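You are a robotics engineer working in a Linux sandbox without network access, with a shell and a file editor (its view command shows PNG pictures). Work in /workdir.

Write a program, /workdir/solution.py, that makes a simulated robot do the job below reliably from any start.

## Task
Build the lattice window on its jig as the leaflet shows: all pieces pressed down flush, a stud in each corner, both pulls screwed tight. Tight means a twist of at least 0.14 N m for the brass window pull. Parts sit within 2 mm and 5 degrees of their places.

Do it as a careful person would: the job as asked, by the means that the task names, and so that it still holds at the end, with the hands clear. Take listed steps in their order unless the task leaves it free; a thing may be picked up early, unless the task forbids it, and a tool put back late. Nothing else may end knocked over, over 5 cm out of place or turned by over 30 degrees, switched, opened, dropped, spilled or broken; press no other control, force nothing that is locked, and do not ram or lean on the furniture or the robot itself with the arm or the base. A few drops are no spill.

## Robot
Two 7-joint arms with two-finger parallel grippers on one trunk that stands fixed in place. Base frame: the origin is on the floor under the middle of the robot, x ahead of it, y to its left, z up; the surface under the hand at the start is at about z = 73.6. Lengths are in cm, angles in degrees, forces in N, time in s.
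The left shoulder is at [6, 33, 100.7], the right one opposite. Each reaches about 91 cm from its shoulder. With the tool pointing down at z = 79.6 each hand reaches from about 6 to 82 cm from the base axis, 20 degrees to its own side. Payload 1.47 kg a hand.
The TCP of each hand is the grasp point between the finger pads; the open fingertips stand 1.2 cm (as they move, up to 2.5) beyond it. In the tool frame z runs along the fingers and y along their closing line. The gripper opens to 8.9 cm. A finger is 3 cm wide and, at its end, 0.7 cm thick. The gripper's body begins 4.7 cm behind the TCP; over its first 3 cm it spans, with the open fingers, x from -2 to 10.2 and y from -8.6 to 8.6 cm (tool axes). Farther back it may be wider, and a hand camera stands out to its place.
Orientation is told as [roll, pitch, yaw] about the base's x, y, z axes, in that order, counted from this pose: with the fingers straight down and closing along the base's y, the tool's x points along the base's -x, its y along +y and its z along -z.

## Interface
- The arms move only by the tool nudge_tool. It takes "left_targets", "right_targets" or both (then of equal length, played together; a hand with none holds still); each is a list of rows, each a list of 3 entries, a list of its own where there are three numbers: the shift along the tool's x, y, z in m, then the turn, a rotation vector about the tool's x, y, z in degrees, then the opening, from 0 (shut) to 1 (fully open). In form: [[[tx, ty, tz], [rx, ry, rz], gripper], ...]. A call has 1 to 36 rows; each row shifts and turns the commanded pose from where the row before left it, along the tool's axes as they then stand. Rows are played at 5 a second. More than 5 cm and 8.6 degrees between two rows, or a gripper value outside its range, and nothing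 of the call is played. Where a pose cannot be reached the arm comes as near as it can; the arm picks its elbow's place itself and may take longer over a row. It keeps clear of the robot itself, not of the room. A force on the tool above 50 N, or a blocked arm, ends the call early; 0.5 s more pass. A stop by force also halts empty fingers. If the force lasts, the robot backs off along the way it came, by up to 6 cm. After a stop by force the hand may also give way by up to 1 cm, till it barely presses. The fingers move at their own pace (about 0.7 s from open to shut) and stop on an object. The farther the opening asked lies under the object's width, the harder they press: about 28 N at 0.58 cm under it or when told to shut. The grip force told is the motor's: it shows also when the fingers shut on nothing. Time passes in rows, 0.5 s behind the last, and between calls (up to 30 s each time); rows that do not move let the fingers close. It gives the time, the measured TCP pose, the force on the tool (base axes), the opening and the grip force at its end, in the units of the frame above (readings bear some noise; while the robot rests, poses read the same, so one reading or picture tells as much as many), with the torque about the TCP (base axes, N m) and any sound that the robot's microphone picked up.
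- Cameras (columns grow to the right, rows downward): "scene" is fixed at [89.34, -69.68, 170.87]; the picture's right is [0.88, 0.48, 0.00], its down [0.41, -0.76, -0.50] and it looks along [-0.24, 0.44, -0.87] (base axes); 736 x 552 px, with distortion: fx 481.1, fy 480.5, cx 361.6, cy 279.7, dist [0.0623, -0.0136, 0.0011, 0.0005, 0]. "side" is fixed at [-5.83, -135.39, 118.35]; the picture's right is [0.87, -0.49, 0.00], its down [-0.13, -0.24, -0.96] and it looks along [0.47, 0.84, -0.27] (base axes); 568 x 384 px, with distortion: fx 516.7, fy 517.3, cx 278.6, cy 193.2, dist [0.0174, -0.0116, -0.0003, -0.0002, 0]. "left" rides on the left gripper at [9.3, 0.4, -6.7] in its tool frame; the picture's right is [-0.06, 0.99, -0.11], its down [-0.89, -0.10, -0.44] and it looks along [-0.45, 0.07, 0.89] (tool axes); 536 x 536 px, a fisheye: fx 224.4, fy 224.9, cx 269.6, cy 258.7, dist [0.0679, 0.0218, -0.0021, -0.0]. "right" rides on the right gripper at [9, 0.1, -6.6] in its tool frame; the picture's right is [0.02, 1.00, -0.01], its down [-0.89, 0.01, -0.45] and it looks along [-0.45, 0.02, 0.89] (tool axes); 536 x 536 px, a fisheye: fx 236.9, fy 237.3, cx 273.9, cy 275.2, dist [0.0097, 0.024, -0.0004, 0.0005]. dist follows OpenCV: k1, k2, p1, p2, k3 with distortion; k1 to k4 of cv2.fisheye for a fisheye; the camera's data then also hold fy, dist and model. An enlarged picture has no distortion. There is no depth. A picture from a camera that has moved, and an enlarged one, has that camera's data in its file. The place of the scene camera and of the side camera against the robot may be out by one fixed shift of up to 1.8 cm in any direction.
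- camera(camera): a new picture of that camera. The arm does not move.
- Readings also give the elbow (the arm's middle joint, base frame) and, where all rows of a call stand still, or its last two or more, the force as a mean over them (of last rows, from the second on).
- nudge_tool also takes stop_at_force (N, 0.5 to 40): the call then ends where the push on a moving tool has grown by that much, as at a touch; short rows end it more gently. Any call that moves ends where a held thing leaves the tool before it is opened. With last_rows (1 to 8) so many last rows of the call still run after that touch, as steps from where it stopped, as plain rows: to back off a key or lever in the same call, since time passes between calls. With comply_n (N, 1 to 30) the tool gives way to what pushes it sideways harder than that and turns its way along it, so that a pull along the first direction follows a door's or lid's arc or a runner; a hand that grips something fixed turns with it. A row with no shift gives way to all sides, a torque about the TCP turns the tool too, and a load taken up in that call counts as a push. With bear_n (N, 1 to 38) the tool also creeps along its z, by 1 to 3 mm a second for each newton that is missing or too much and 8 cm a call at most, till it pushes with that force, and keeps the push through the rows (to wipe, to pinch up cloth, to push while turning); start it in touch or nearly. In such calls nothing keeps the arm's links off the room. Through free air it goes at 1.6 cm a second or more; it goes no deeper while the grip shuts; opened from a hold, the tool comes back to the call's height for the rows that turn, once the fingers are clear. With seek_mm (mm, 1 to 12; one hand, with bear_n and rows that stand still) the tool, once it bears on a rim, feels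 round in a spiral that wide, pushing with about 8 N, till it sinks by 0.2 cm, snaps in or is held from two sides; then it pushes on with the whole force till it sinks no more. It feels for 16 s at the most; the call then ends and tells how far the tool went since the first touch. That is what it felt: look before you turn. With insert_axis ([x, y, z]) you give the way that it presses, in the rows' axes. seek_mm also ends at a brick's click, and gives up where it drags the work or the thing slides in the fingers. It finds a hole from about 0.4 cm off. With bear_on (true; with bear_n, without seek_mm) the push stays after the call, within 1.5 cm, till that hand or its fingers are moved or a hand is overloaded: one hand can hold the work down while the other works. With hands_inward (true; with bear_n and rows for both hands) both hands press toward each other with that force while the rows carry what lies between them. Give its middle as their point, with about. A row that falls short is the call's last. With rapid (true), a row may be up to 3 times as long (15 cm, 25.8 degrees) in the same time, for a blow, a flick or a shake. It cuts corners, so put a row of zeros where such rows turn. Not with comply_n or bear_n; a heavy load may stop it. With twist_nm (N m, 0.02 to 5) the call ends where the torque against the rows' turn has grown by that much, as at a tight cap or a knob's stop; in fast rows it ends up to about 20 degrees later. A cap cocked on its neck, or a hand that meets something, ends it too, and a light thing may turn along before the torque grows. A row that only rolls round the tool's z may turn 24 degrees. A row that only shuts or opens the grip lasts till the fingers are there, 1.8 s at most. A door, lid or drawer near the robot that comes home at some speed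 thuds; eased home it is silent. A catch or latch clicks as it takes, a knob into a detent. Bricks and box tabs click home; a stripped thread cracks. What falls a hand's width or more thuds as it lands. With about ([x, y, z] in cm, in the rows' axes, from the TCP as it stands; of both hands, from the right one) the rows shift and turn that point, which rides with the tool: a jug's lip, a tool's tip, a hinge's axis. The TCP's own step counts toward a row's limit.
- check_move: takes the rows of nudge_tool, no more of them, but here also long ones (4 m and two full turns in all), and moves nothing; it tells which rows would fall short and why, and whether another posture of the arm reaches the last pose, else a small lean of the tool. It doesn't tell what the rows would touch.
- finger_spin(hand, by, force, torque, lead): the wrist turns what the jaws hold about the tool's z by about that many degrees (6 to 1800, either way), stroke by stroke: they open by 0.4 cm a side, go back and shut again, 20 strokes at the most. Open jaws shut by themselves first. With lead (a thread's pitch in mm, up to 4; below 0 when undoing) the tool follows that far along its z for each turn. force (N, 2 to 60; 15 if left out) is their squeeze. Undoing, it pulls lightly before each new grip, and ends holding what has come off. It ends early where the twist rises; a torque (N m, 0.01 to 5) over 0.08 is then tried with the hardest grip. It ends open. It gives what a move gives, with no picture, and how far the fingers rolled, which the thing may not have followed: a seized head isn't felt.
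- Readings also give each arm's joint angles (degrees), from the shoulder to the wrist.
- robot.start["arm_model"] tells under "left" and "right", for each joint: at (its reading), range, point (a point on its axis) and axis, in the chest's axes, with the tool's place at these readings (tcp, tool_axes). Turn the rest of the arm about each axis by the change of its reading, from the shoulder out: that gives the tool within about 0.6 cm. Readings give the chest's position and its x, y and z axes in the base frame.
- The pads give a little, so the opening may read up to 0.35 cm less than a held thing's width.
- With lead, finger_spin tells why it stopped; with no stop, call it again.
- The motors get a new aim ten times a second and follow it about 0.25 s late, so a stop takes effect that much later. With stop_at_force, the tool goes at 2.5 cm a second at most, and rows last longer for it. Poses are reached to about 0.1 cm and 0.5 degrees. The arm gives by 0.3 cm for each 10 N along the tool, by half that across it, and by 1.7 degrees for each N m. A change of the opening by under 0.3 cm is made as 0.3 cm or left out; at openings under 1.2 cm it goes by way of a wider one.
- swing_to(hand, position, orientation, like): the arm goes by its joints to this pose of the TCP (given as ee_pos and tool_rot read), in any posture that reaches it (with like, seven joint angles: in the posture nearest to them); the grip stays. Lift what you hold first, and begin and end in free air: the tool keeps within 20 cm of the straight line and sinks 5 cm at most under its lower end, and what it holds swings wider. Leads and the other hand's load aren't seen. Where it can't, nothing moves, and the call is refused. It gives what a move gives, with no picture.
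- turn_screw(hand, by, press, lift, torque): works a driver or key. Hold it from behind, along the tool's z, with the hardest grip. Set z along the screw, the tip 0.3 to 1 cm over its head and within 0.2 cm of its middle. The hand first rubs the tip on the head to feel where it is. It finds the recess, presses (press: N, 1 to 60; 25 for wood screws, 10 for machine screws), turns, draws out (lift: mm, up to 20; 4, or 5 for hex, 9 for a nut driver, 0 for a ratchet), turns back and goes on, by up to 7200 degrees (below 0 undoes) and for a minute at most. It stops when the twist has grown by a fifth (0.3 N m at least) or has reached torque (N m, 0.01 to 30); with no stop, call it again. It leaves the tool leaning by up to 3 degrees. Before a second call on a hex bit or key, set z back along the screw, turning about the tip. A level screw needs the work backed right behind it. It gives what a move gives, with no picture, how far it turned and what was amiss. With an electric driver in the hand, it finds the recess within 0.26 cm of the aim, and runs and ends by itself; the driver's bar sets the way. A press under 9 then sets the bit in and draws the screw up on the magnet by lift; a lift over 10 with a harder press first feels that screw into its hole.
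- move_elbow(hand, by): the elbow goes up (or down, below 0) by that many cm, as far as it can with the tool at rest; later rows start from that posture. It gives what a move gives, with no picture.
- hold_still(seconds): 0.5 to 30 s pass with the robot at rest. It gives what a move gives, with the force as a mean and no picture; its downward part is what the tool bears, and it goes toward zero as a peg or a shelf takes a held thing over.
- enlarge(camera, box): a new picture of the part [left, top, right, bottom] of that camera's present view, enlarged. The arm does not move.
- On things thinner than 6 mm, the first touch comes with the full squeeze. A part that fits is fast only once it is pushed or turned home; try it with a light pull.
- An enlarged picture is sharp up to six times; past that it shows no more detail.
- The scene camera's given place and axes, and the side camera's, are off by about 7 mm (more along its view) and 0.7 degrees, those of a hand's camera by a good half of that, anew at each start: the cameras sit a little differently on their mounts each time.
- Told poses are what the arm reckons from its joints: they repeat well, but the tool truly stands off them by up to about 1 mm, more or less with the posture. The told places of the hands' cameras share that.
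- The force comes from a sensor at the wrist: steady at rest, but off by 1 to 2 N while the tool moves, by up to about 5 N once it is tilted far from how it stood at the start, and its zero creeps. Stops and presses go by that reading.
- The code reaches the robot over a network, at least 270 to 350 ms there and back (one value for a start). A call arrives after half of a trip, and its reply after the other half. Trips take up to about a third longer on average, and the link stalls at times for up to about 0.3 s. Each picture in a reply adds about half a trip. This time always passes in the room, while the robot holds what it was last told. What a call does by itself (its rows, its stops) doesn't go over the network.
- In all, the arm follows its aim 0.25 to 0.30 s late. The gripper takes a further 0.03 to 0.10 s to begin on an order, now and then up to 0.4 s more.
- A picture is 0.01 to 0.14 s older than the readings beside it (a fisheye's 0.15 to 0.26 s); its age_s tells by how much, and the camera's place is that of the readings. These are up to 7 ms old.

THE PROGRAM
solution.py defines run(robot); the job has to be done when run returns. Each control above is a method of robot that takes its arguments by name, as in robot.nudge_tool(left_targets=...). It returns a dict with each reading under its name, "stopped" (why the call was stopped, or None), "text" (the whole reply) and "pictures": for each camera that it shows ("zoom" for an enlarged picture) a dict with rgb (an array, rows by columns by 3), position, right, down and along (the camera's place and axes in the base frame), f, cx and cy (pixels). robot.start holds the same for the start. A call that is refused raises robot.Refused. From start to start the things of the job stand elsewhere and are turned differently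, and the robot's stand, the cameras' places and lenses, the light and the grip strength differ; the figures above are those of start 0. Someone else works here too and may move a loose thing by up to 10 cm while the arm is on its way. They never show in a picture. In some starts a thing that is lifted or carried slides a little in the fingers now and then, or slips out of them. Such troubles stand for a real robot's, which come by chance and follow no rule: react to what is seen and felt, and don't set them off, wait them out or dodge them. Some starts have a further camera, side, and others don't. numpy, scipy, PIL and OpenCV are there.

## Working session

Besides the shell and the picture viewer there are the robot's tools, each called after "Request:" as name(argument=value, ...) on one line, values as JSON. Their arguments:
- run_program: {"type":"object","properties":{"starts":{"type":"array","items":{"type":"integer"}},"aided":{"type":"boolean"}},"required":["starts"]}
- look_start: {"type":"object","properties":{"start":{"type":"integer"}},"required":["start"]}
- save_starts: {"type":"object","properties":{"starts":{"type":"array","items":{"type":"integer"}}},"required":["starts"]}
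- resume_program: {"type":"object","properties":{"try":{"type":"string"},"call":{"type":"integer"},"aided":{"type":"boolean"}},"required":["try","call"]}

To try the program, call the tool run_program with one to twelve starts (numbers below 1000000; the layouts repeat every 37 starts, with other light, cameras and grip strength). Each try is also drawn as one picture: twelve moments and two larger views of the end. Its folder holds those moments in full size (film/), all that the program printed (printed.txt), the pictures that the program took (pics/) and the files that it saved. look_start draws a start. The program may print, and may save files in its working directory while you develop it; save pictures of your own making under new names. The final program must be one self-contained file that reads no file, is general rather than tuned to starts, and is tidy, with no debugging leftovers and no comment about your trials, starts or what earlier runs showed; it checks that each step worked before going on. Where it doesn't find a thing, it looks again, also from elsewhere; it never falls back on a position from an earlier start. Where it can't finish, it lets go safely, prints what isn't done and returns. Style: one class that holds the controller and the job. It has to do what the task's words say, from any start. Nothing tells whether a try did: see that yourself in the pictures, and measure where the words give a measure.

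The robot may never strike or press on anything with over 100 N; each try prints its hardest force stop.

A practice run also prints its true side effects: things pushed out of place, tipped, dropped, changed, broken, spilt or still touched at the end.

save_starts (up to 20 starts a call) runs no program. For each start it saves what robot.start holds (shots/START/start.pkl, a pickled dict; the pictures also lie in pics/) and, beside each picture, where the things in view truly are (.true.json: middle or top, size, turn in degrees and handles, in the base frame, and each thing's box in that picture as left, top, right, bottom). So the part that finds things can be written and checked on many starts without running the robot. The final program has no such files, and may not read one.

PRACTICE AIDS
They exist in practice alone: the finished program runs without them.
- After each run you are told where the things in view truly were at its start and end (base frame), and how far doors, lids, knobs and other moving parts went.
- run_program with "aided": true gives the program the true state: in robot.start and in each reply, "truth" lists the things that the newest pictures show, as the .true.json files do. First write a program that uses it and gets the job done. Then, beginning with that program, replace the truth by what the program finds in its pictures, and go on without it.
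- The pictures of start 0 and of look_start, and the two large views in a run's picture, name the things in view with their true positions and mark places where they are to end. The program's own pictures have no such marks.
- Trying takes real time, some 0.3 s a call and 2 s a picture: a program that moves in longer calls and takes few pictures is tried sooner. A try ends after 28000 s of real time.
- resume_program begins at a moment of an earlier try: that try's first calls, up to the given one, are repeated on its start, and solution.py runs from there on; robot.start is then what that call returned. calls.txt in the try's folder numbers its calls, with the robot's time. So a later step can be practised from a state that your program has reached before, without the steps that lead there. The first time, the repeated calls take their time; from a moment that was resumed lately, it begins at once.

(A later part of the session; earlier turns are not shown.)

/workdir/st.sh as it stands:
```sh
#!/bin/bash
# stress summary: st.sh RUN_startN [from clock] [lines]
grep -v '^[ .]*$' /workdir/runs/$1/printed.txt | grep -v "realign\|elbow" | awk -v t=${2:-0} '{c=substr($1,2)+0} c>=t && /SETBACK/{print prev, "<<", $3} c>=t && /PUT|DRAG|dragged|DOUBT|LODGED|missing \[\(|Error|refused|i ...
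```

View /workdir/m1.png

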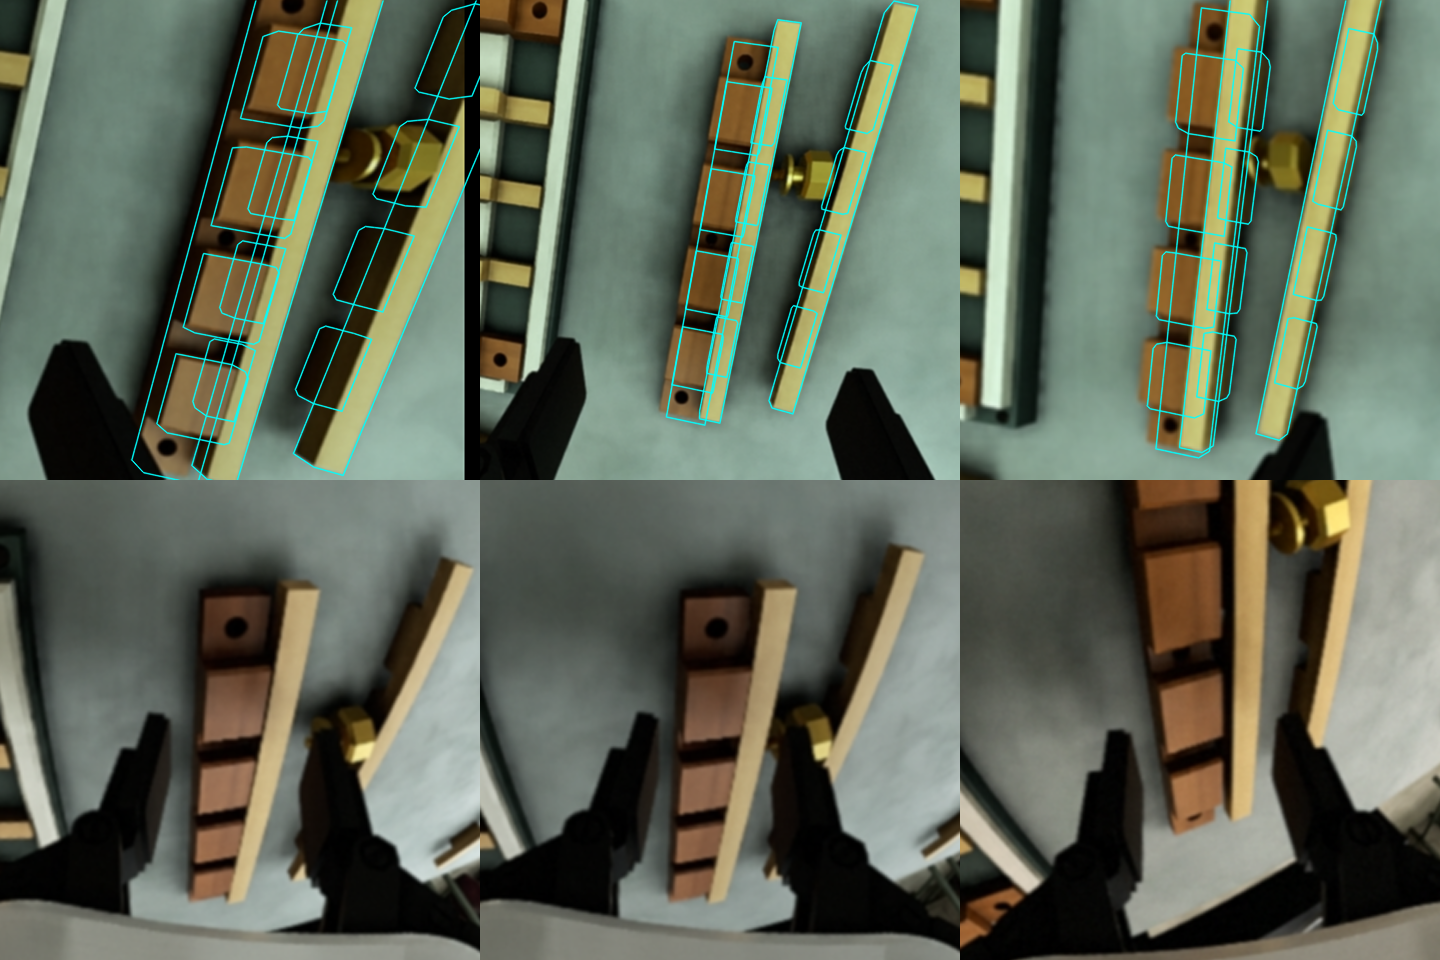

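```bash
cd /workdir && python3 - <<'EOF'
import glob,re,numpy as np
for f in sorted(glob.glob('runs/0[4-6]?_*/printed.txt')):
    if '061_start132' in f: continue
    L=[l.strip() for l in open(f) if l.strip()]
    for i,l in enumerate(L):
        m=re.match(r'\[(\d+)\] take (long|short)(.*?) (left|right) \[(.*?)\] (\d+) ([\d.]+)',l)
        if m:
            a=np.array(m[5].split(),float)
            if abs(a[1])>0.02 and abs(a[2]-0.9)>0.02:
                out=[x for x in L[i+1:i+9] if 'closed' in x or 'SETBACK' in x][:1]
                print(f[5:17],l[:80],'|',out)
EOF
grep -h -A1 "DRAG" runs/0[4-6]*/printed.txt | grep -v "^--" | cut -c1-120 | head -50; ./st.sh 061_start131 1300 24
```

```text
048_start26/ [323] take long frame piece left [2.2  0.07 1.35] 28 4.3 | ['[348]   closed  2.45 [ 0.06 -0.04  0.13]']
050_start23/ [983] take short lattice bar right [-6.9   0.1   1.49] 14 3.1 | ['[1001]   closed  1.22 [-0.01  0.01  0.05]']
053_start59/ [564] take long frame piece right [2.2  0.85 1.14] 14 4.2 | ['[580]   closed  4.25 [-0.06 -0.01 -0.07]']
059_start117 [805] take short frame piece right [ 6.9   0.4  -0.01] 30 4.8 | ['[812] SETBACK 2']
059_start117 [862] take short frame piece right [ 6.9   0.4  -0.01] 30 4.8 | ['[868] SETBACK 3']
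059_start117 [1005] take short frame piece right [ 2.3  -0.51  2.01] 33 4.8 | ['[1012] SETBACK 5']
059_start117 [1141] take short frame piece right [ 6.9   0.3  -0.14] 27 4.6 | ['[1148] SETBACK 7']
059_start117 [1198] take short frame piece right [ 6.9   0.4  -0.01] 30 4.8 | ['[1205] SETBACK 8']
059_start117 [1257] take short frame piece left [-2.3   1.03  1.07] 30 3.8 | ['[1285]   closed  3.84 [0.02 0.04 0.02]']
059_start117 [1346] take short frame piece right [ 6.9   0.61 -0.4 ] 39 4.8 | []
[1447] DRAG stud [62.81 10.99 77.44] [-0.4   1.45  0.  ] left
[1458]   dragged [-0.2, 0.4, 2.9] [-0.3   1.38  0.02]
[324] DRAG long frame piece [79.44  5.15 75.78] [ 4.82 -2.64  0.  ] right
[341]   dragged [-0.3, -0.1, -0.2] [ 3.15 -1.72 -0.85]
[390] DRAG long frame piece [79.39  4.76 75.79] [ 4.85 -2.6   0.  ] left
[405]   dragged [0.6, -0.2, 0.2] [ 2.3  -1.15 -0.35]
[459] DRAG long frame piece [79.41  4.44 75.75] [4.69 2.87 0.  ] right
[474]   dragged [-0.6, 0.0, 0.2] [ 2.1   1.35 -0.47]
[532] DRAG long frame piece [79.4   4.57 75.83] [-5.27 -1.56  0.  ] left
[551]   dragged [0.3, 0.2, 0.3] [-5.17 -1.73 -1.08]
[602] DRAG long frame piece [79.42  4.15 75.76] [ 4.83 -2.62  0.  ] right
[620]   dragged [-0.6, 0.1, 0.2] [ 3.7  -1.98 -1.21]
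[670] DRAG long frame piece [79.45  4.17 75.78] [5.03 2.23 0.  ] left
[686]   dragged [0.2, 0.1, 0.2] [ 2.74  1.27 -0.42]
[739] DRAG long frame piece [79.46  4.39 75.76] [ 4.83 -2.63  0.  ] right
[756]   dragged [-0.3, 0.2, 0.4] [ 3.32 -1.52 -1.06]
[810] DRAG long frame piece [79.49  4.31 75.79] [ 4.83 -2.63  0.  ] left
[824]   dragged [0.6, -0.1, 2.1] [ 1.97 -1.03 -0.31]
[876] DRAG long frame piece [79.42  4.05 75.77] [-5.43 -0.85  0.  ] right
[896]   dragged [-0.4, 0.4, 0.5] [-5.2  -0.6  -1.24]
[3466] DRAG stud [46.16  6.07 76.11] [1.21 2.19 0.  ] left
[3479]   dragged [-0.3, -1.7, 3.2] [ 1.6   2.13 -0.84]
[1144] DRAG stud [ 53.44 -20.84  74.93] [-0.21  5.5   0.  ] None
[1144] SETBACK 1
[5153] DRAG stud [60.8   9.45 75.3 ] [ 0.56 -3.96  0.  ] right
[5171]   dragged [-4.0, 2.8, 1.2] [ 0.14 -3.69 -0.43]
[2717] DRAG stud [48.78 14.44 74.29] [ 3.44 -2.05  0.  ] left
[2733]   dragged [-10.0, 5.4, 2.8] [ 2.89 -1.63 -1.68]
[3008] DRAG stud [54.86 -3.75 74.29] [-0.24  1.48  0.  ] left
[3021]   dragged [1.7, -1.1, 3.4] [ 0.06  1.33 -0.17]
[3577] DRAG stud [55.02 -3.49 74.69] [-0.93  5.42  0.  ] right
[3598]   dragged [0.8, -0.7, -0.9] [-0.86  5.45 -1.09]
[1599] TESTDROP [-14.19 -13.93   7.84] << 1
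[1723] survey missing [('stud', 1)] views 197
[1843]   closed  4.56 [-0.05  0.03  0.  ] << 2
[2012]   closed  4.52 [ 0.   -0.02  0.02] << 3
[2114]   closed  4.52 [-0.02  0.03 -0.02] << 4
[2237]   closed  4.6 [-0.01  0.03 -0.02] << 5
[2484]   closed  4.32 [-0.01  0.01 -0.01] << 6
[2717] DOUBTFUL stud [48.78 14.44 74.29] 0.56
[2717] DRAG stud [48.78 14.44 74.29] [ 3.44 -2.05  0.  ] left
[2733]   dragged [-10.0, 5.4, 2.8] [ 2.89 -1.63 -1.68]
[2733]   dragged [-10.0, 5.4, 2.8] [ 2.89 -1.63 -1.68] << 7
[3008] DOUBTFUL stud [54.86 -3.75 74.29] 0.58
[3008] DRAG stud [54.86 -3.75 74.29] [-0.24  1.48  0.  ] left
[3021]   dragged [1.7, -1.1, 3.4] [ 0.06  1.33 -0.17]
[3021]   dragged [1.7, -1.1, 3.4] [ 0.06  1.33 -0.17] << 8
[3277]   closed  4.64 [ 0.   -0.04  0.01] << 9
[3577] DOUBTFUL stud [55.02 -3.49 74.69] 0.52
[3577] DRAG stud [55.02 -3.49 74.69] [-0.93  5.42  0.  ] right
[3598]   dragged [0.8, -0.7, -0.9] [-0.86  5.45 -1.09]
```

```bash
cd /workdir && cat build.sh && wc -l src/*.py && cat src/g_pieces.py
```

```text
#!/bin/bash
# usage: build.sh [extra-main.py [checkpoint.pkl]]  (dev build with logging)
cd /workdir; cat src/*.py $1 devhooks.py > solution.py
[ -n "$2" ] && echo "_CK='$(base64 -w0 $2)'" >> solution.py
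python3 -m py_compile solution.py
   103 src/a_geometry.py
   113 src/b_models.py
   183 src/c_vision.py
   404 src/d_finding.py
    87 src/e_room.py
   427 src/f_control.py
   416 src/g_pieces.py
   240 src/h_small.py
   142 src/i_job.py
  2115 total
    # ------------------------------------------------------------ planning

    def obstacles(self, *ignored):
        things = [thing for thing in self.things if all(thing is not other for other in ignored)]
        return np.array(jig_prisms(self.jig) + [part for thing in things for part in prisms_of(thing)])

    def others(self, thing):
        return [other for other in self.things if other is not thing]

    def built(self):
        return [thing for thing in self.things if thing.place is not None]

    def loose(self, *shapes):
        return [thing for shape in shapes for thing in self.things
                if thing.shape is shape and thing.place is None]

    def free(self, shape):
        """The places that still wait for a shape."""
        return [place for kind, places in STEPS if kind is shape for place in places
                if all(thing.place is not place for thing in self.things)]

    def missing(self, shape):
        return (1 if shape is RACK else len(self.free(shape))) - len(self.loose(shape))

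    def on_jig(self, thing):
        points = corners_of(thing.shape, inverse(self.jig) @ thing.pose)
        return ((np.abs(points[:, :2]) < [12.2, 16.2]).all(1) & (points[:, 2] > 0)).mean() > 0.25

    def inside_jig(self, shape, pose):
        """Whether a pose is impossible, because it puts the middle of a shape into the jig's board."""
        x, y, z = apply(inverse(self.jig) @ pose, shape.height / 2 * Z)
        return abs(x) < 12 and abs(y) < 16 and z < 0.25

    def perched(self, thing):
        """Whether a piece lies on something other than the table."""
        return apply(thing.pose, HEIGHT / 2 * Z)[2] > self.table + 1.5

    def strain(self, hand, pose):
        """A cost that grows near the limits of the arm, and is infinite beyond them.

        The leaflet, the wall and the other, parked hand count as limits.
        """
        stretch = self.stretch(hand, pose)
        if not 17 < stretch < 64:
            return np.inf
        shoulder = apply(inverse(pose), self.shoulder(hand))
        twist, bend = abs(heading(-shoulder)), np.degrees(np.arccos(-shoulder[2] / norm(shoulder)))
        to_parked = PARKING * [1, -HANDS[hand], 1] - apply(pose, [0 * Z, -24.7 * Z])
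        if (twist > 150 or bend < 25 or norm(to_parked[:, :2], axis=1).min() < 21
                or self.headroom(pose, hand_points(4.0))[:2].min() < 1):
            return np.inf
        return 0.25 * max(0, stretch - 61.5) ** 2 + 0.03 * max(0, twist - 110) + 0.15 * max(0, 38 - bend)

    def best_opening(self, pose, width, obstacles, spares=(1.6, 1.1, 0.7, 0.45)):
        """The opening that leaves the fingers the most play at a grasp, and that play."""
        options = []
        for spare in spares:
            opening = round(width + spare, 2)
            points = apply(pose, hand_points(opening))
            floor = points[:, 2].min() - self.table + 0.15
            options.append((min(gap_to(obstacles, points), spare / 2, floor, 0.5), opening))
            if options[-1][0] >= min(spare / 2, 0.5):
                break
        return max(options)[::-1]

    def whim(self):
        """A random cost that makes the robot try other ways after setbacks."""
        return self.chance.uniform(0, max(self.setbacks - 1, 0))

    def piece_grasps(self, thing, leans=(0,)):
        """The ways in which either hand can take a piece as it lies.

        A grasp's reach is the tool's pose on the lying thing, its hold the pose on the gripped one.
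        """
        shape, obstacles, grasps = thing.shape, self.obstacles(thing), []
        quarters = quarters_of(thing.pose)
        lying = inverse(rolled(shape, np.eye(4), quarters))
        width, height = (HEIGHT, shape.width) if quarters % 2 else (shape.width, HEIGHT)
        depths = (1.35, 0.95, 0.65) if shape.length > 25 else (1.05, 0.65)
        for along, yaw, pitch, lean in itertools.product(shape.teeth, (0, 180), (0, 10, 19, 28), leans):
            slant = round(height * np.sin(np.radians(lean)), 1)
            aslant = lying @ shift(0, slant / 2, 0) @ tipped(shape, np.eye(4), lean)
            pose = thing.pose @ aslant @ bar_grasp(along, yaw, pitch, 1.0, height)
            strains = {hand: self.strain(hand, pose) for hand in HANDS}
            for depth in depths if min(strains.values()) < np.inf else ():
                grip = bar_grasp(along, yaw, pitch, depth, height)
                reach, hold = aslant @ grip, lying @ grip
                opening, play = self.best_opening(thing.pose @ reach, width + abs(slant), obstacles)
                cost = (0.12 * abs(along) + 0.04 * pitch + 0.2 * abs(lean) + 2.5 * (depths[0] - depth)
                        + 40 * max(0, 0.45 - play) ** 2 + self.sight_cost(shape, hold) + self.whim())
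                grasps += [Record(hand=hand, reach=reach, hold=hold, width=width, opening=opening,
                                  cost=cost + strain)
                           for hand, strain in strains.items() if play > 0.04 and strain < np.inf]
                if play >= 0.45:
                    break
        if not grasps and leans == (0,):
            return self.piece_grasps(thing, (-28, -19, -10, 10, 19, 28))
        grasps.sort(key=lambda grasp: grasp.cost)
        return self.relays(shape, grasps, quarters) if quarters else grasps

    def relays(self, shape, grasps, quarters):
        """The ways to take a rolled piece the right way up, in the air, from the hand that lifts it."""
        relays, points = [], hand_points(5.0)[::2]
        for first, along, yaw, pitch in itertools.product(grasps[:16], shape.teeth, (0, 180), (0, 10, 22)):
            hand, hold = "left" if first.hand == "right" else "right", bar_grasp(along, yaw, pitch, 1.05)
            if abs(along - apply(first.hold, 2 * Z)[0]) > 19:
                continue
            if cdist(apply(hold, points), apply(first.hold, points)).min() < 5:
                continue
            meetings = []
            for spin, side in itertools.product((0, -25, 25, 180, 155, 205), (1, -1)):
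                meeting = (shift(48, 0, self.table + 19) @ turn(spin * Z)
                           @ turn(side * (90 if quarters == 2 else 45) * X)
                           @ shift(-(along + first.hold[0, 3]) / 2, 0, 0))
                poses = {first.hand: meeting @ first.hold, hand: meeting @ hold}
                if all(pose[1, 2] * HANDS[name] < -0.4 and pose[2, 2] < 0.1 for name, pose in poses.items()):
                    meetings.append((sum(self.strain(*item) for item in poses.items()), meeting))
            strain, meeting = min(meetings, key=operator.itemgetter(0), default=(np.inf, None))
            if strain < np.inf:
                cost = first.cost + strain + 0.12 * abs(along) + 0.04 * pitch + self.sight_cost(shape, hold)
                relays.append(Record(hand=hand, hold=hold, width=shape.width, cost=cost,
                                     first=first, meeting=meeting))
        return sorted(relays, key=lambda relay: relay.cost)

    def sight_cost(self, shape, hold):
        """A cost for holding a short piece such that the camera can't well see its end."""
        return 0.06 * max(0, self.end_view("right", shape, hold) - 15) * (shape.length < 25)

    def piece_plan(self, shape, grasps, place):
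        """The best of the grasps to set a piece into a place, tipped if the place is far off."""
        best = Record(cost=np.inf)
        for grasp in grasps:
            if grasp.cost >= best.cost:
                break
            for end in (place, place @ turn(180 * Z)):
                for lean in (0, 7, 13, 19, 25, 30) if shape.length > 25 else (0,):
                    target = tipped(shape, end, lean * np.sign(end[0, 1]))
                    pose = self.jig @ target @ grasp.hold
                    cost = grasp.cost + 0.13 * lean + self.strain(grasp.hand, raised(pose, 1))
                    if cost < best.cost:
                        best = Record(cost=cost, grasp=grasp, place=place, target=target, lean=lean)
        return best

    def next_piece(self, shape):
        """Shares the free places out among the loose pieces, and gives the easiest move.

        A piece that lies on something comes first. One that no hand can both lift
        and place is laid on top of the lattice, for the other hand to fetch.
        """
        things, places = self.loose(shape), self.free(shape)
        grasps = [self.piece_grasps(thing) for thing in things]
        plans = [[self.piece_plan(shape, ways, place) for place in places] for ways in grasps]
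        costs = np.array([[min(plan.cost, 30) + 0.0005 * norm(thing.pose - self.jig @ place) ** 2
                           - 40 * self.perched(thing) + 100 * (not ways)
                           for plan, place in zip(row, places)]
                          for row, thing, ways in zip(plans, things, grasps)])
        row, column = min(zip(*linear_sum_assignment(costs)), key=lambda pair: costs[pair])
        plan = plans[row][column]
        if plan.cost > 12 and shape.length < 25 and not self.on_jig(things[row]):
            stage = min((shift(0, y, HEIGHT) for y in LONG_TEETH[1:-1]),
                        key=lambda stage: abs((self.jig @ stage)[1, 3]))
            detour = self.piece_plan(shape, grasps[row], stage)
            if detour.cost + 8 < plan.cost:
                plan, detour.place = detour, None
        return things[row], plan

    # ------------------------------------------------------------ the wooden pieces

    def sight_loose(self, hand, thing):
        """Looks at a thing from just above it; gives its pose, or None if it isn't there."""
        shape, others = thing.shape, self.others(thing)
        if shape.turned:
            view = self.look(hand, head_of(thing), 90)
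            image = evidence_at(view, shape, others, head_of(thing))
            pose, score = track_turned(view, image, shape, thing.pose)
            sharp = score > (0.55 if norm(pose - thing.pose) < 0.2 else 0.8)
            head = apply(thing.pose, shape.solids[-1])
            inside = silhouette(view, [head[head[:, 2] > head_of(thing)[2]]])
            filled = (image[inside] > -0.5).sum() > (0.85 - 0.04 * self.setbacks) * inside.sum()
        else:
            view = self.look(hand)
            pose, score = fit_wooden([view], shape, thing.pose, others)
            log("  ENDS", end_error(view, shape, pose, others)) if end_error(view, shape, pose, others) > 1.5 else None
            if end_error(view, shape, pose, others) > 2.5 + 0.4 * self.setbacks ** 2:
                return None
            sharp = score > 0.6
            filled = self.setbacks and fill_of([view], shape, thing.pose) > 0.98 - 0.03 * self.setbacks
        log("  seen", (pose - thing.pose)[:3, 3], turn_of(inverse(thing.pose) @ pose), score, filled) if score < 0.85 or norm((pose - thing.pose)[:3, 3]) > 0.2 else None
        return pose if sharp else thing.pose if filled else None

    def end_view(self, hand, shape, hold):
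        """How far off the vertical a hand's camera sees the nearer end of a held piece."""
        camera = (hold @ self.mount[hand])[:3, 3]
        return min(angle_between(camera - [end * shape.length / 2, 0, HEIGHT], Z) for end in (1, -1))

    def take(self, thing, grasp):
        """Comes down on a thing with two looks on the way, grips it and lifts it."""
        hand = grasp.hand
        log("take", thing.shape.name, hand, apply(grasp.reach, 2.5 * Z), round(angle_between((thing.pose @ grasp.reach)[:3, 2], -Z)), grasp.opening)
        self.use(hand)
        self.opening[hand] = grasp.opening
        stopped = self.travel(hand, backed(thing.pose @ grasp.reach, 6.5))
        seen = None if stopped else self.sight_loose(hand, thing)
        if seen is None:
            return False
        thing.pose, pose = seen, seen @ grasp.reach
        if self.settle(hand, backed(pose, 2.2)) or self.sight_loose(hand, thing) is None:
            return False
        stopped = self.line(hand, pose, 0.4, rest=1, stop_at_force=5)
        held = False
        if not stopped or norm((self.tool(hand) - pose)[:3, 3]) < 0.25:
            self.grip(hand, 0.0)
            held = self.holds(grasp)
            if not held:
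                self.grip(hand, max(self.reading[hand + "_width"] + 0.5, grasp.opening))
        log("  closed", (stopped or "")[:60], self.reading[hand + "_width"], (self.tool(hand) - pose)[:3, 3])
        lifts = [backed(self.aim[hand], rise) for rise in (0.3, 0.8, 1.5, 2.5, 3.7, 5)]
        return not self.play(hand, lifts) and held

    def hand_over(self, thing, relay):
        """Passes a held piece to the other hand, which so holds it the right way up."""
        giver, hand, shape = relay.first.hand, relay.hand, thing.shape
        hold = self.sight_held_piece(giver, self.look(giver), thing, relay.first.hold)
        goal = relay.meeting @ relay.hold
        self.opening[hand] = shape.width + 2.5
        if (self.travel(giver, relay.meeting @ hold, clearance=17, load=corners_of(shape, inverse(hold)))
                or self.travel(hand, goal @ shift(0, 0, -9), clearance=17)
                or self.line(hand, goal, 0.5, rest=1, stop_at_force=8)
                or abs(self.grip(hand, 0.0) - shape.width) > 0.4):
            giver, hand = hand, giver
        log("  handed", hand, self.reading["stopped"], [self.reading[h + k] for h in HANDS for k in ("_width", "_contact_force")])
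        self.grip(giver, 5.0)
        self.line(giver, self.aim[giver] @ shift(0, 0, -9))
        self.active = giver
        self.use(hand)
        return hand == relay.hand

    def add_piece(self, shape):
        """Moves one loose piece of a shape on towards its place; tells whether that worked."""
        thing, plan = self.next_piece(shape)
        log("plan", shape.name, plan.cost, *((plan.target[:3, 3], plan.lean) if plan.cost < np.inf else ()))
        if plan.cost == np.inf:
            self.drag(thing)
            return self.forget(thing)
        if quarters_of(thing.pose):
            held = self.take(thing, plan.grasp.first) and self.hand_over(thing, plan.grasp)
        else:
            held = self.take(thing, plan.grasp)
        done = held and self.set_piece(thing, plan) and (plan.place is None or self.press_piece(thing))
        return done or self.forget(thing)

    def forget(self, thing):
        """Drops what is known of a thing after a failed move, and reports that failure."""
        self.things = self.others(thing)
        self.forgotten.append(thing)
        return False

    def holds(self, grasp):
        return -0.25 < self.reading[grasp.hand + "_width"] - grasp.width < 0.45

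    def sight_jig(self, view, hidden):
        """The jig's pose as this view shows it, from its guides and the pieces already on it."""
        built = self.built()
        loose = [thing for thing in self.things if thing.place is None or thing.shape.turned]
        hidden = hidden | grown(covered(view, loose) | covered(view, loose, "dark"), 3)
        sights = [(view, GUIDES, hidden | grown(covered(view, built), 2))]
        solids = [apply(thing.place, solid) for thing in built if not thing.shape.turned
                  for solid in thing.shape.solids]
        if solids:
            sights.append((view, Record(solids=solids, material="warm", spacing=0.4), hidden))
        jig, share = fit_outlines(sights, self.jig, [0.2, 0.2, 0.02, 0.1, 0.1, 0.3], (0.35, 0.2, 0.12))
        log("  jig seen", (jig - self.jig)[:3, 3], turn_of(inverse(self.jig) @ jig), share)
        return jig if share > 0.45 else self.jig

    def sight_held_piece(self, hand, view, thing, hold):
        """How the hand truly holds a piece, which may have slid or swung in the fingers."""
        shape = thing.shape
        sights = [(view, shape, grown(covered(view, self.others(thing)), 1))]
        guess = view.tool @ inverse(hold)
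        pose, share = fit_outlines(sights, guess, [0.3, 0, 0, 0, 0, 0.5], (0.6, 0.3, 0.15))
        log("  in hand", (hold @ inverse(view.tool) @ pose)[:3, 3], turn_of(hold @ inverse(view.tool) @ pose), share)
        slid = abs((inverse(guess) @ pose)[0, 3]) > 0.012 * self.end_view(hand, shape, hold)
        fits = [(pose if slid and share > 0.8 else guess, max(share + 0.08, 0.8))]
        for slide, swing in itertools.product((0, -1, 1), (0, -5, 5, -11, 11)) if share < 0.88 else ():
            guess = view.tool @ shift(slide, 0, 2) @ turn(swing * Y) @ shift(0, 0, -2) @ inverse(hold)
            fits.append(fit_outlines(sights, guess, [0.6, 0.05, 0.3, 0.5, 4, 0.5], (0.6, 0.4, 0.25, 0.12)))
        pose, share = max(fits, key=lambda fit: fit[1])
        log("  SLID", (hold @ inverse(view.tool) @ pose)[:3, 3], turn_of(hold @ inverse(view.tool) @ pose), share) if len(fits) > 1 else None
        return inverse(pose) @ view.tool

    def set_piece(self, thing, plan):
        """Carries a held piece over its place, lines it up by sight, lowers it and lets go."""
        hand, hold, shape = plan.grasp.hand, plan.grasp.hold, thing.shape
        long = shape.length > 25
        hover = 1.6 if long else 2.4
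        over = raised(self.jig @ plan.target @ hold, hover + 2)
        if self.travel(hand, over, step=3.0, load=corners_of(shape, inverse(hold))):
            return False
        for attempt in range(3):
            if not self.holds(plan.grasp):
                return False
            view = self.look(hand)
            hold = self.sight_held_piece(hand, view, thing, plan.grasp.hold)
            thing.pose = view.tool @ inverse(hold)
            stray = self.chance.uniform(-0.1, 0.1, 2) * (attempt + self.setbacks > 1)
            goal = self.sight_jig(view, ~view.clear) @ shift(*stray, 0) @ plan.target @ hold
            self.settle(hand, raised(goal, hover))
            if not self.holds(plan.grasp):
                return False
            self.line(hand, raised(goal, -0.1), 0.2, stop_at_force=8 if long else 5)
            left = (self.tool(hand) - goal)[2, 3] if long else self.seek(hand, goal, 0.3)
            log("  lowered", "left", left, (self.tool(hand) - goal)[:2, 3], self.reading[hand + "_contact_force"], self.reading.get("sound"))
            if left < 0.6 or attempt == 2:
                break
            self.line(hand, raised(goal, hover + 1), 1.0, rest=2)
        held = self.holds(plan.grasp)
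        self.release(hand, shape.width + (1.5 if plan.lean else 0.9))
        if held:
            thing.place, thing.pose = plan.place, self.jig @ plan.target
            self.place_jig(self.jig)
        return held

    def seek(self, hand, goal, enough):
        """Bears down and feels round until a held part sinks in; gives the height left to the goal."""
        idle, down = self.force(hand), (-goal[2, :3]).tolist()
        for _ in range(3):
            offset = (self.tool(hand) - goal)[:3, 3]
            if offset[2] > enough and norm(offset[:2]) < 0.8:
                before = (self.tool(hand) - goal)[:3, 3] # log
                if not self.play(hand, [self.aim[hand]] * 2, bear_n=8, seek_mm=5, insert_axis=down):
                    self.relax(hand, idle)
                log("  SOUGHT", before, (self.tool(hand) - goal)[:3, 3], (self.reading["stopped"] or "")[30:40], self.force(hand) - idle)
        return (self.tool(hand) - goal)[2, 3]

    def relax(self, hand, idle):
        """Gives way until the hand hardly pushes on anything."""
        for _ in range(5):
            push = self.force(hand) - idle
            if norm(push) > 2.5:
                self.play(hand, [shift(*push / max(norm(push) / 0.7, 18)) @ self.aim[hand]] * 2)
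                self.aim[hand] = self.tool(hand)

    def release(self, hand, opening, rise=3.0):
        self.grip(hand, opening)
        self.line(hand, backed(self.aim[hand], rise), 0.8)

    def fingertips_on(self, frame, points, obstacles, room):
        """The easiest hand, and its pose in a level frame, to set shut fingertips on one of the points."""
        options, pitches = [(np.inf, None, None)], (0, 10, 20, 30, 38)
        for hand, point, yaw, pitch in itertools.product(HANDS, points, range(0, 360, 30), pitches):
            pose = tool_pose(point, yaw, pitch) @ shift(1.4 if pitch else 0, 0, -tip_depth(0))
            strain = self.strain(hand, frame @ pose)
            if strain < np.inf and gap_to(obstacles, apply(frame @ pose, hand_points(0.0))) > room:
                swing = norm(turn_of(inverse(self.aim[hand]) @ frame @ pose))
                cost = 0.002 * pitch ** 2 + 0.01 * swing + 0.3 * norm(point[:2]) + 2 * (hand != self.active)
                options.append((strain + cost, hand, pose))
        return min(options, key=operator.itemgetter(0))[1:]

    def press(self, thing, point):
        """Presses shut fingertips on a point of a built-in part; gives how proud of it they stop.

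        A part that sticks in its seat is pressed harder, one that lies on top of it is not.
        """
        obstacles = np.array([part for part in self.obstacles(thing)
                              if part[7] > apply(thing.pose, point)[2] + 0.1] + jig_prisms(self.jig))
        hand, pose = self.fingertips_on(thing.pose, [point], obstacles, 0.4)
        if hand is None:
            return np.nan
        self.use(hand)
        pose = thing.pose @ pose
        self.opening[hand] = 0.0
        self.travel(hand, raised(pose, 1.8))
        for force in (12, 25):
            self.line(hand, raised(pose, -0.5 - force / 7), 0.35, stop_at_force=force)
            proud = apply(self.tool(hand), hand_points(0.0))[:, 2].min() - apply(thing.pose, point)[2]
            log("  press", hand, apply(thing.place, point), "pitch", angle_between(pose[:3, 2], -Z), "proud", proud, self.reading[hand + "_contact_force"], self.reading.get("sound")) if abs(proud) > 0.07 or thing.shape.turned else None
            if not 0.08 < proud < (1.2 if thing.shape is STUD else 0.4):
                break
        self.line(hand, raised(self.aim[hand], 2), 1.0)
        return proud

    def drag(self, thing):
        """Slides a thing that no hand can grasp into the open, under shut fingertips."""
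        shape, obstacles = thing.shape, self.obstacles(thing)
        corners = corners_of(shape, thing.pose)
        middle = head_of(thing) if shape.turned else apply(thing.pose, HEIGHT / 2 * Z)
        along = thing.pose[:3, 2 if shape.turned else 0]
        frame = shift(*middle[:2], corners[:, 2].max()) @ turn(heading(along) * Z)

        def worth(move):
            gaps = [gap_to(obstacles, corners + share * move) for share in (0.25, 0.5, 0.75, 1)]
            remote = norm((middle + move - self.jig[:3, 3] + 5 * X) * [1, 0.5, 0])
            tips_over = shape.width < 1.5 and norm(np.cross(along, move)) > 0.3 * norm(move)
            return (min(gaps[-1], 1.5) + 5 * min(0, *gaps) - 0.7 * tips_over
                    - 0.1 * (0.5 * norm(move) + remote + self.whim()))

        move = max((distance * (frame @ turn(yaw * Z))[:3, 0]
                    for distance in (1.5, 2.5, 4, 5.5) for yaw in np.arange(0, 360, 7.5)), key=worth)
        points = box((0,) if shape.turned else shape.teeth, (0, -0.4, 0.4), (0,))
        hand, pose = self.fingertips_on(frame, points, obstacles, 0.15)
        log("DRAG", shape.name, middle, move, hand)
        if hand is None:
            return
        self.use(hand)
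        self.opening[hand] = 0.0
        self.travel(hand, raised(frame @ pose, 1.5))
        self.line(hand, raised(frame @ pose, -1.5), 0.2, stop_at_force=3)
        self.line(hand, shift(*move) @ self.aim[hand], 0.15, rest=1, bear_n=3)
        log("  dragged", self.reading[hand + "_contact_force"], (self.tool(hand) - frame @ pose)[:3, 3])
        self.line(hand, raised(self.aim[hand], 2), 0.4)

    def press_piece(self, thing):
        """Presses a piece down near both ends; tells whether it is flush there."""
        ends = [[sign * (thing.shape.length / 2 - 3.5), 0, HEIGHT] for sign in (1, -1)]
        return not any(abs(self.press(thing, end)) > FLUSH for end in ends)
```

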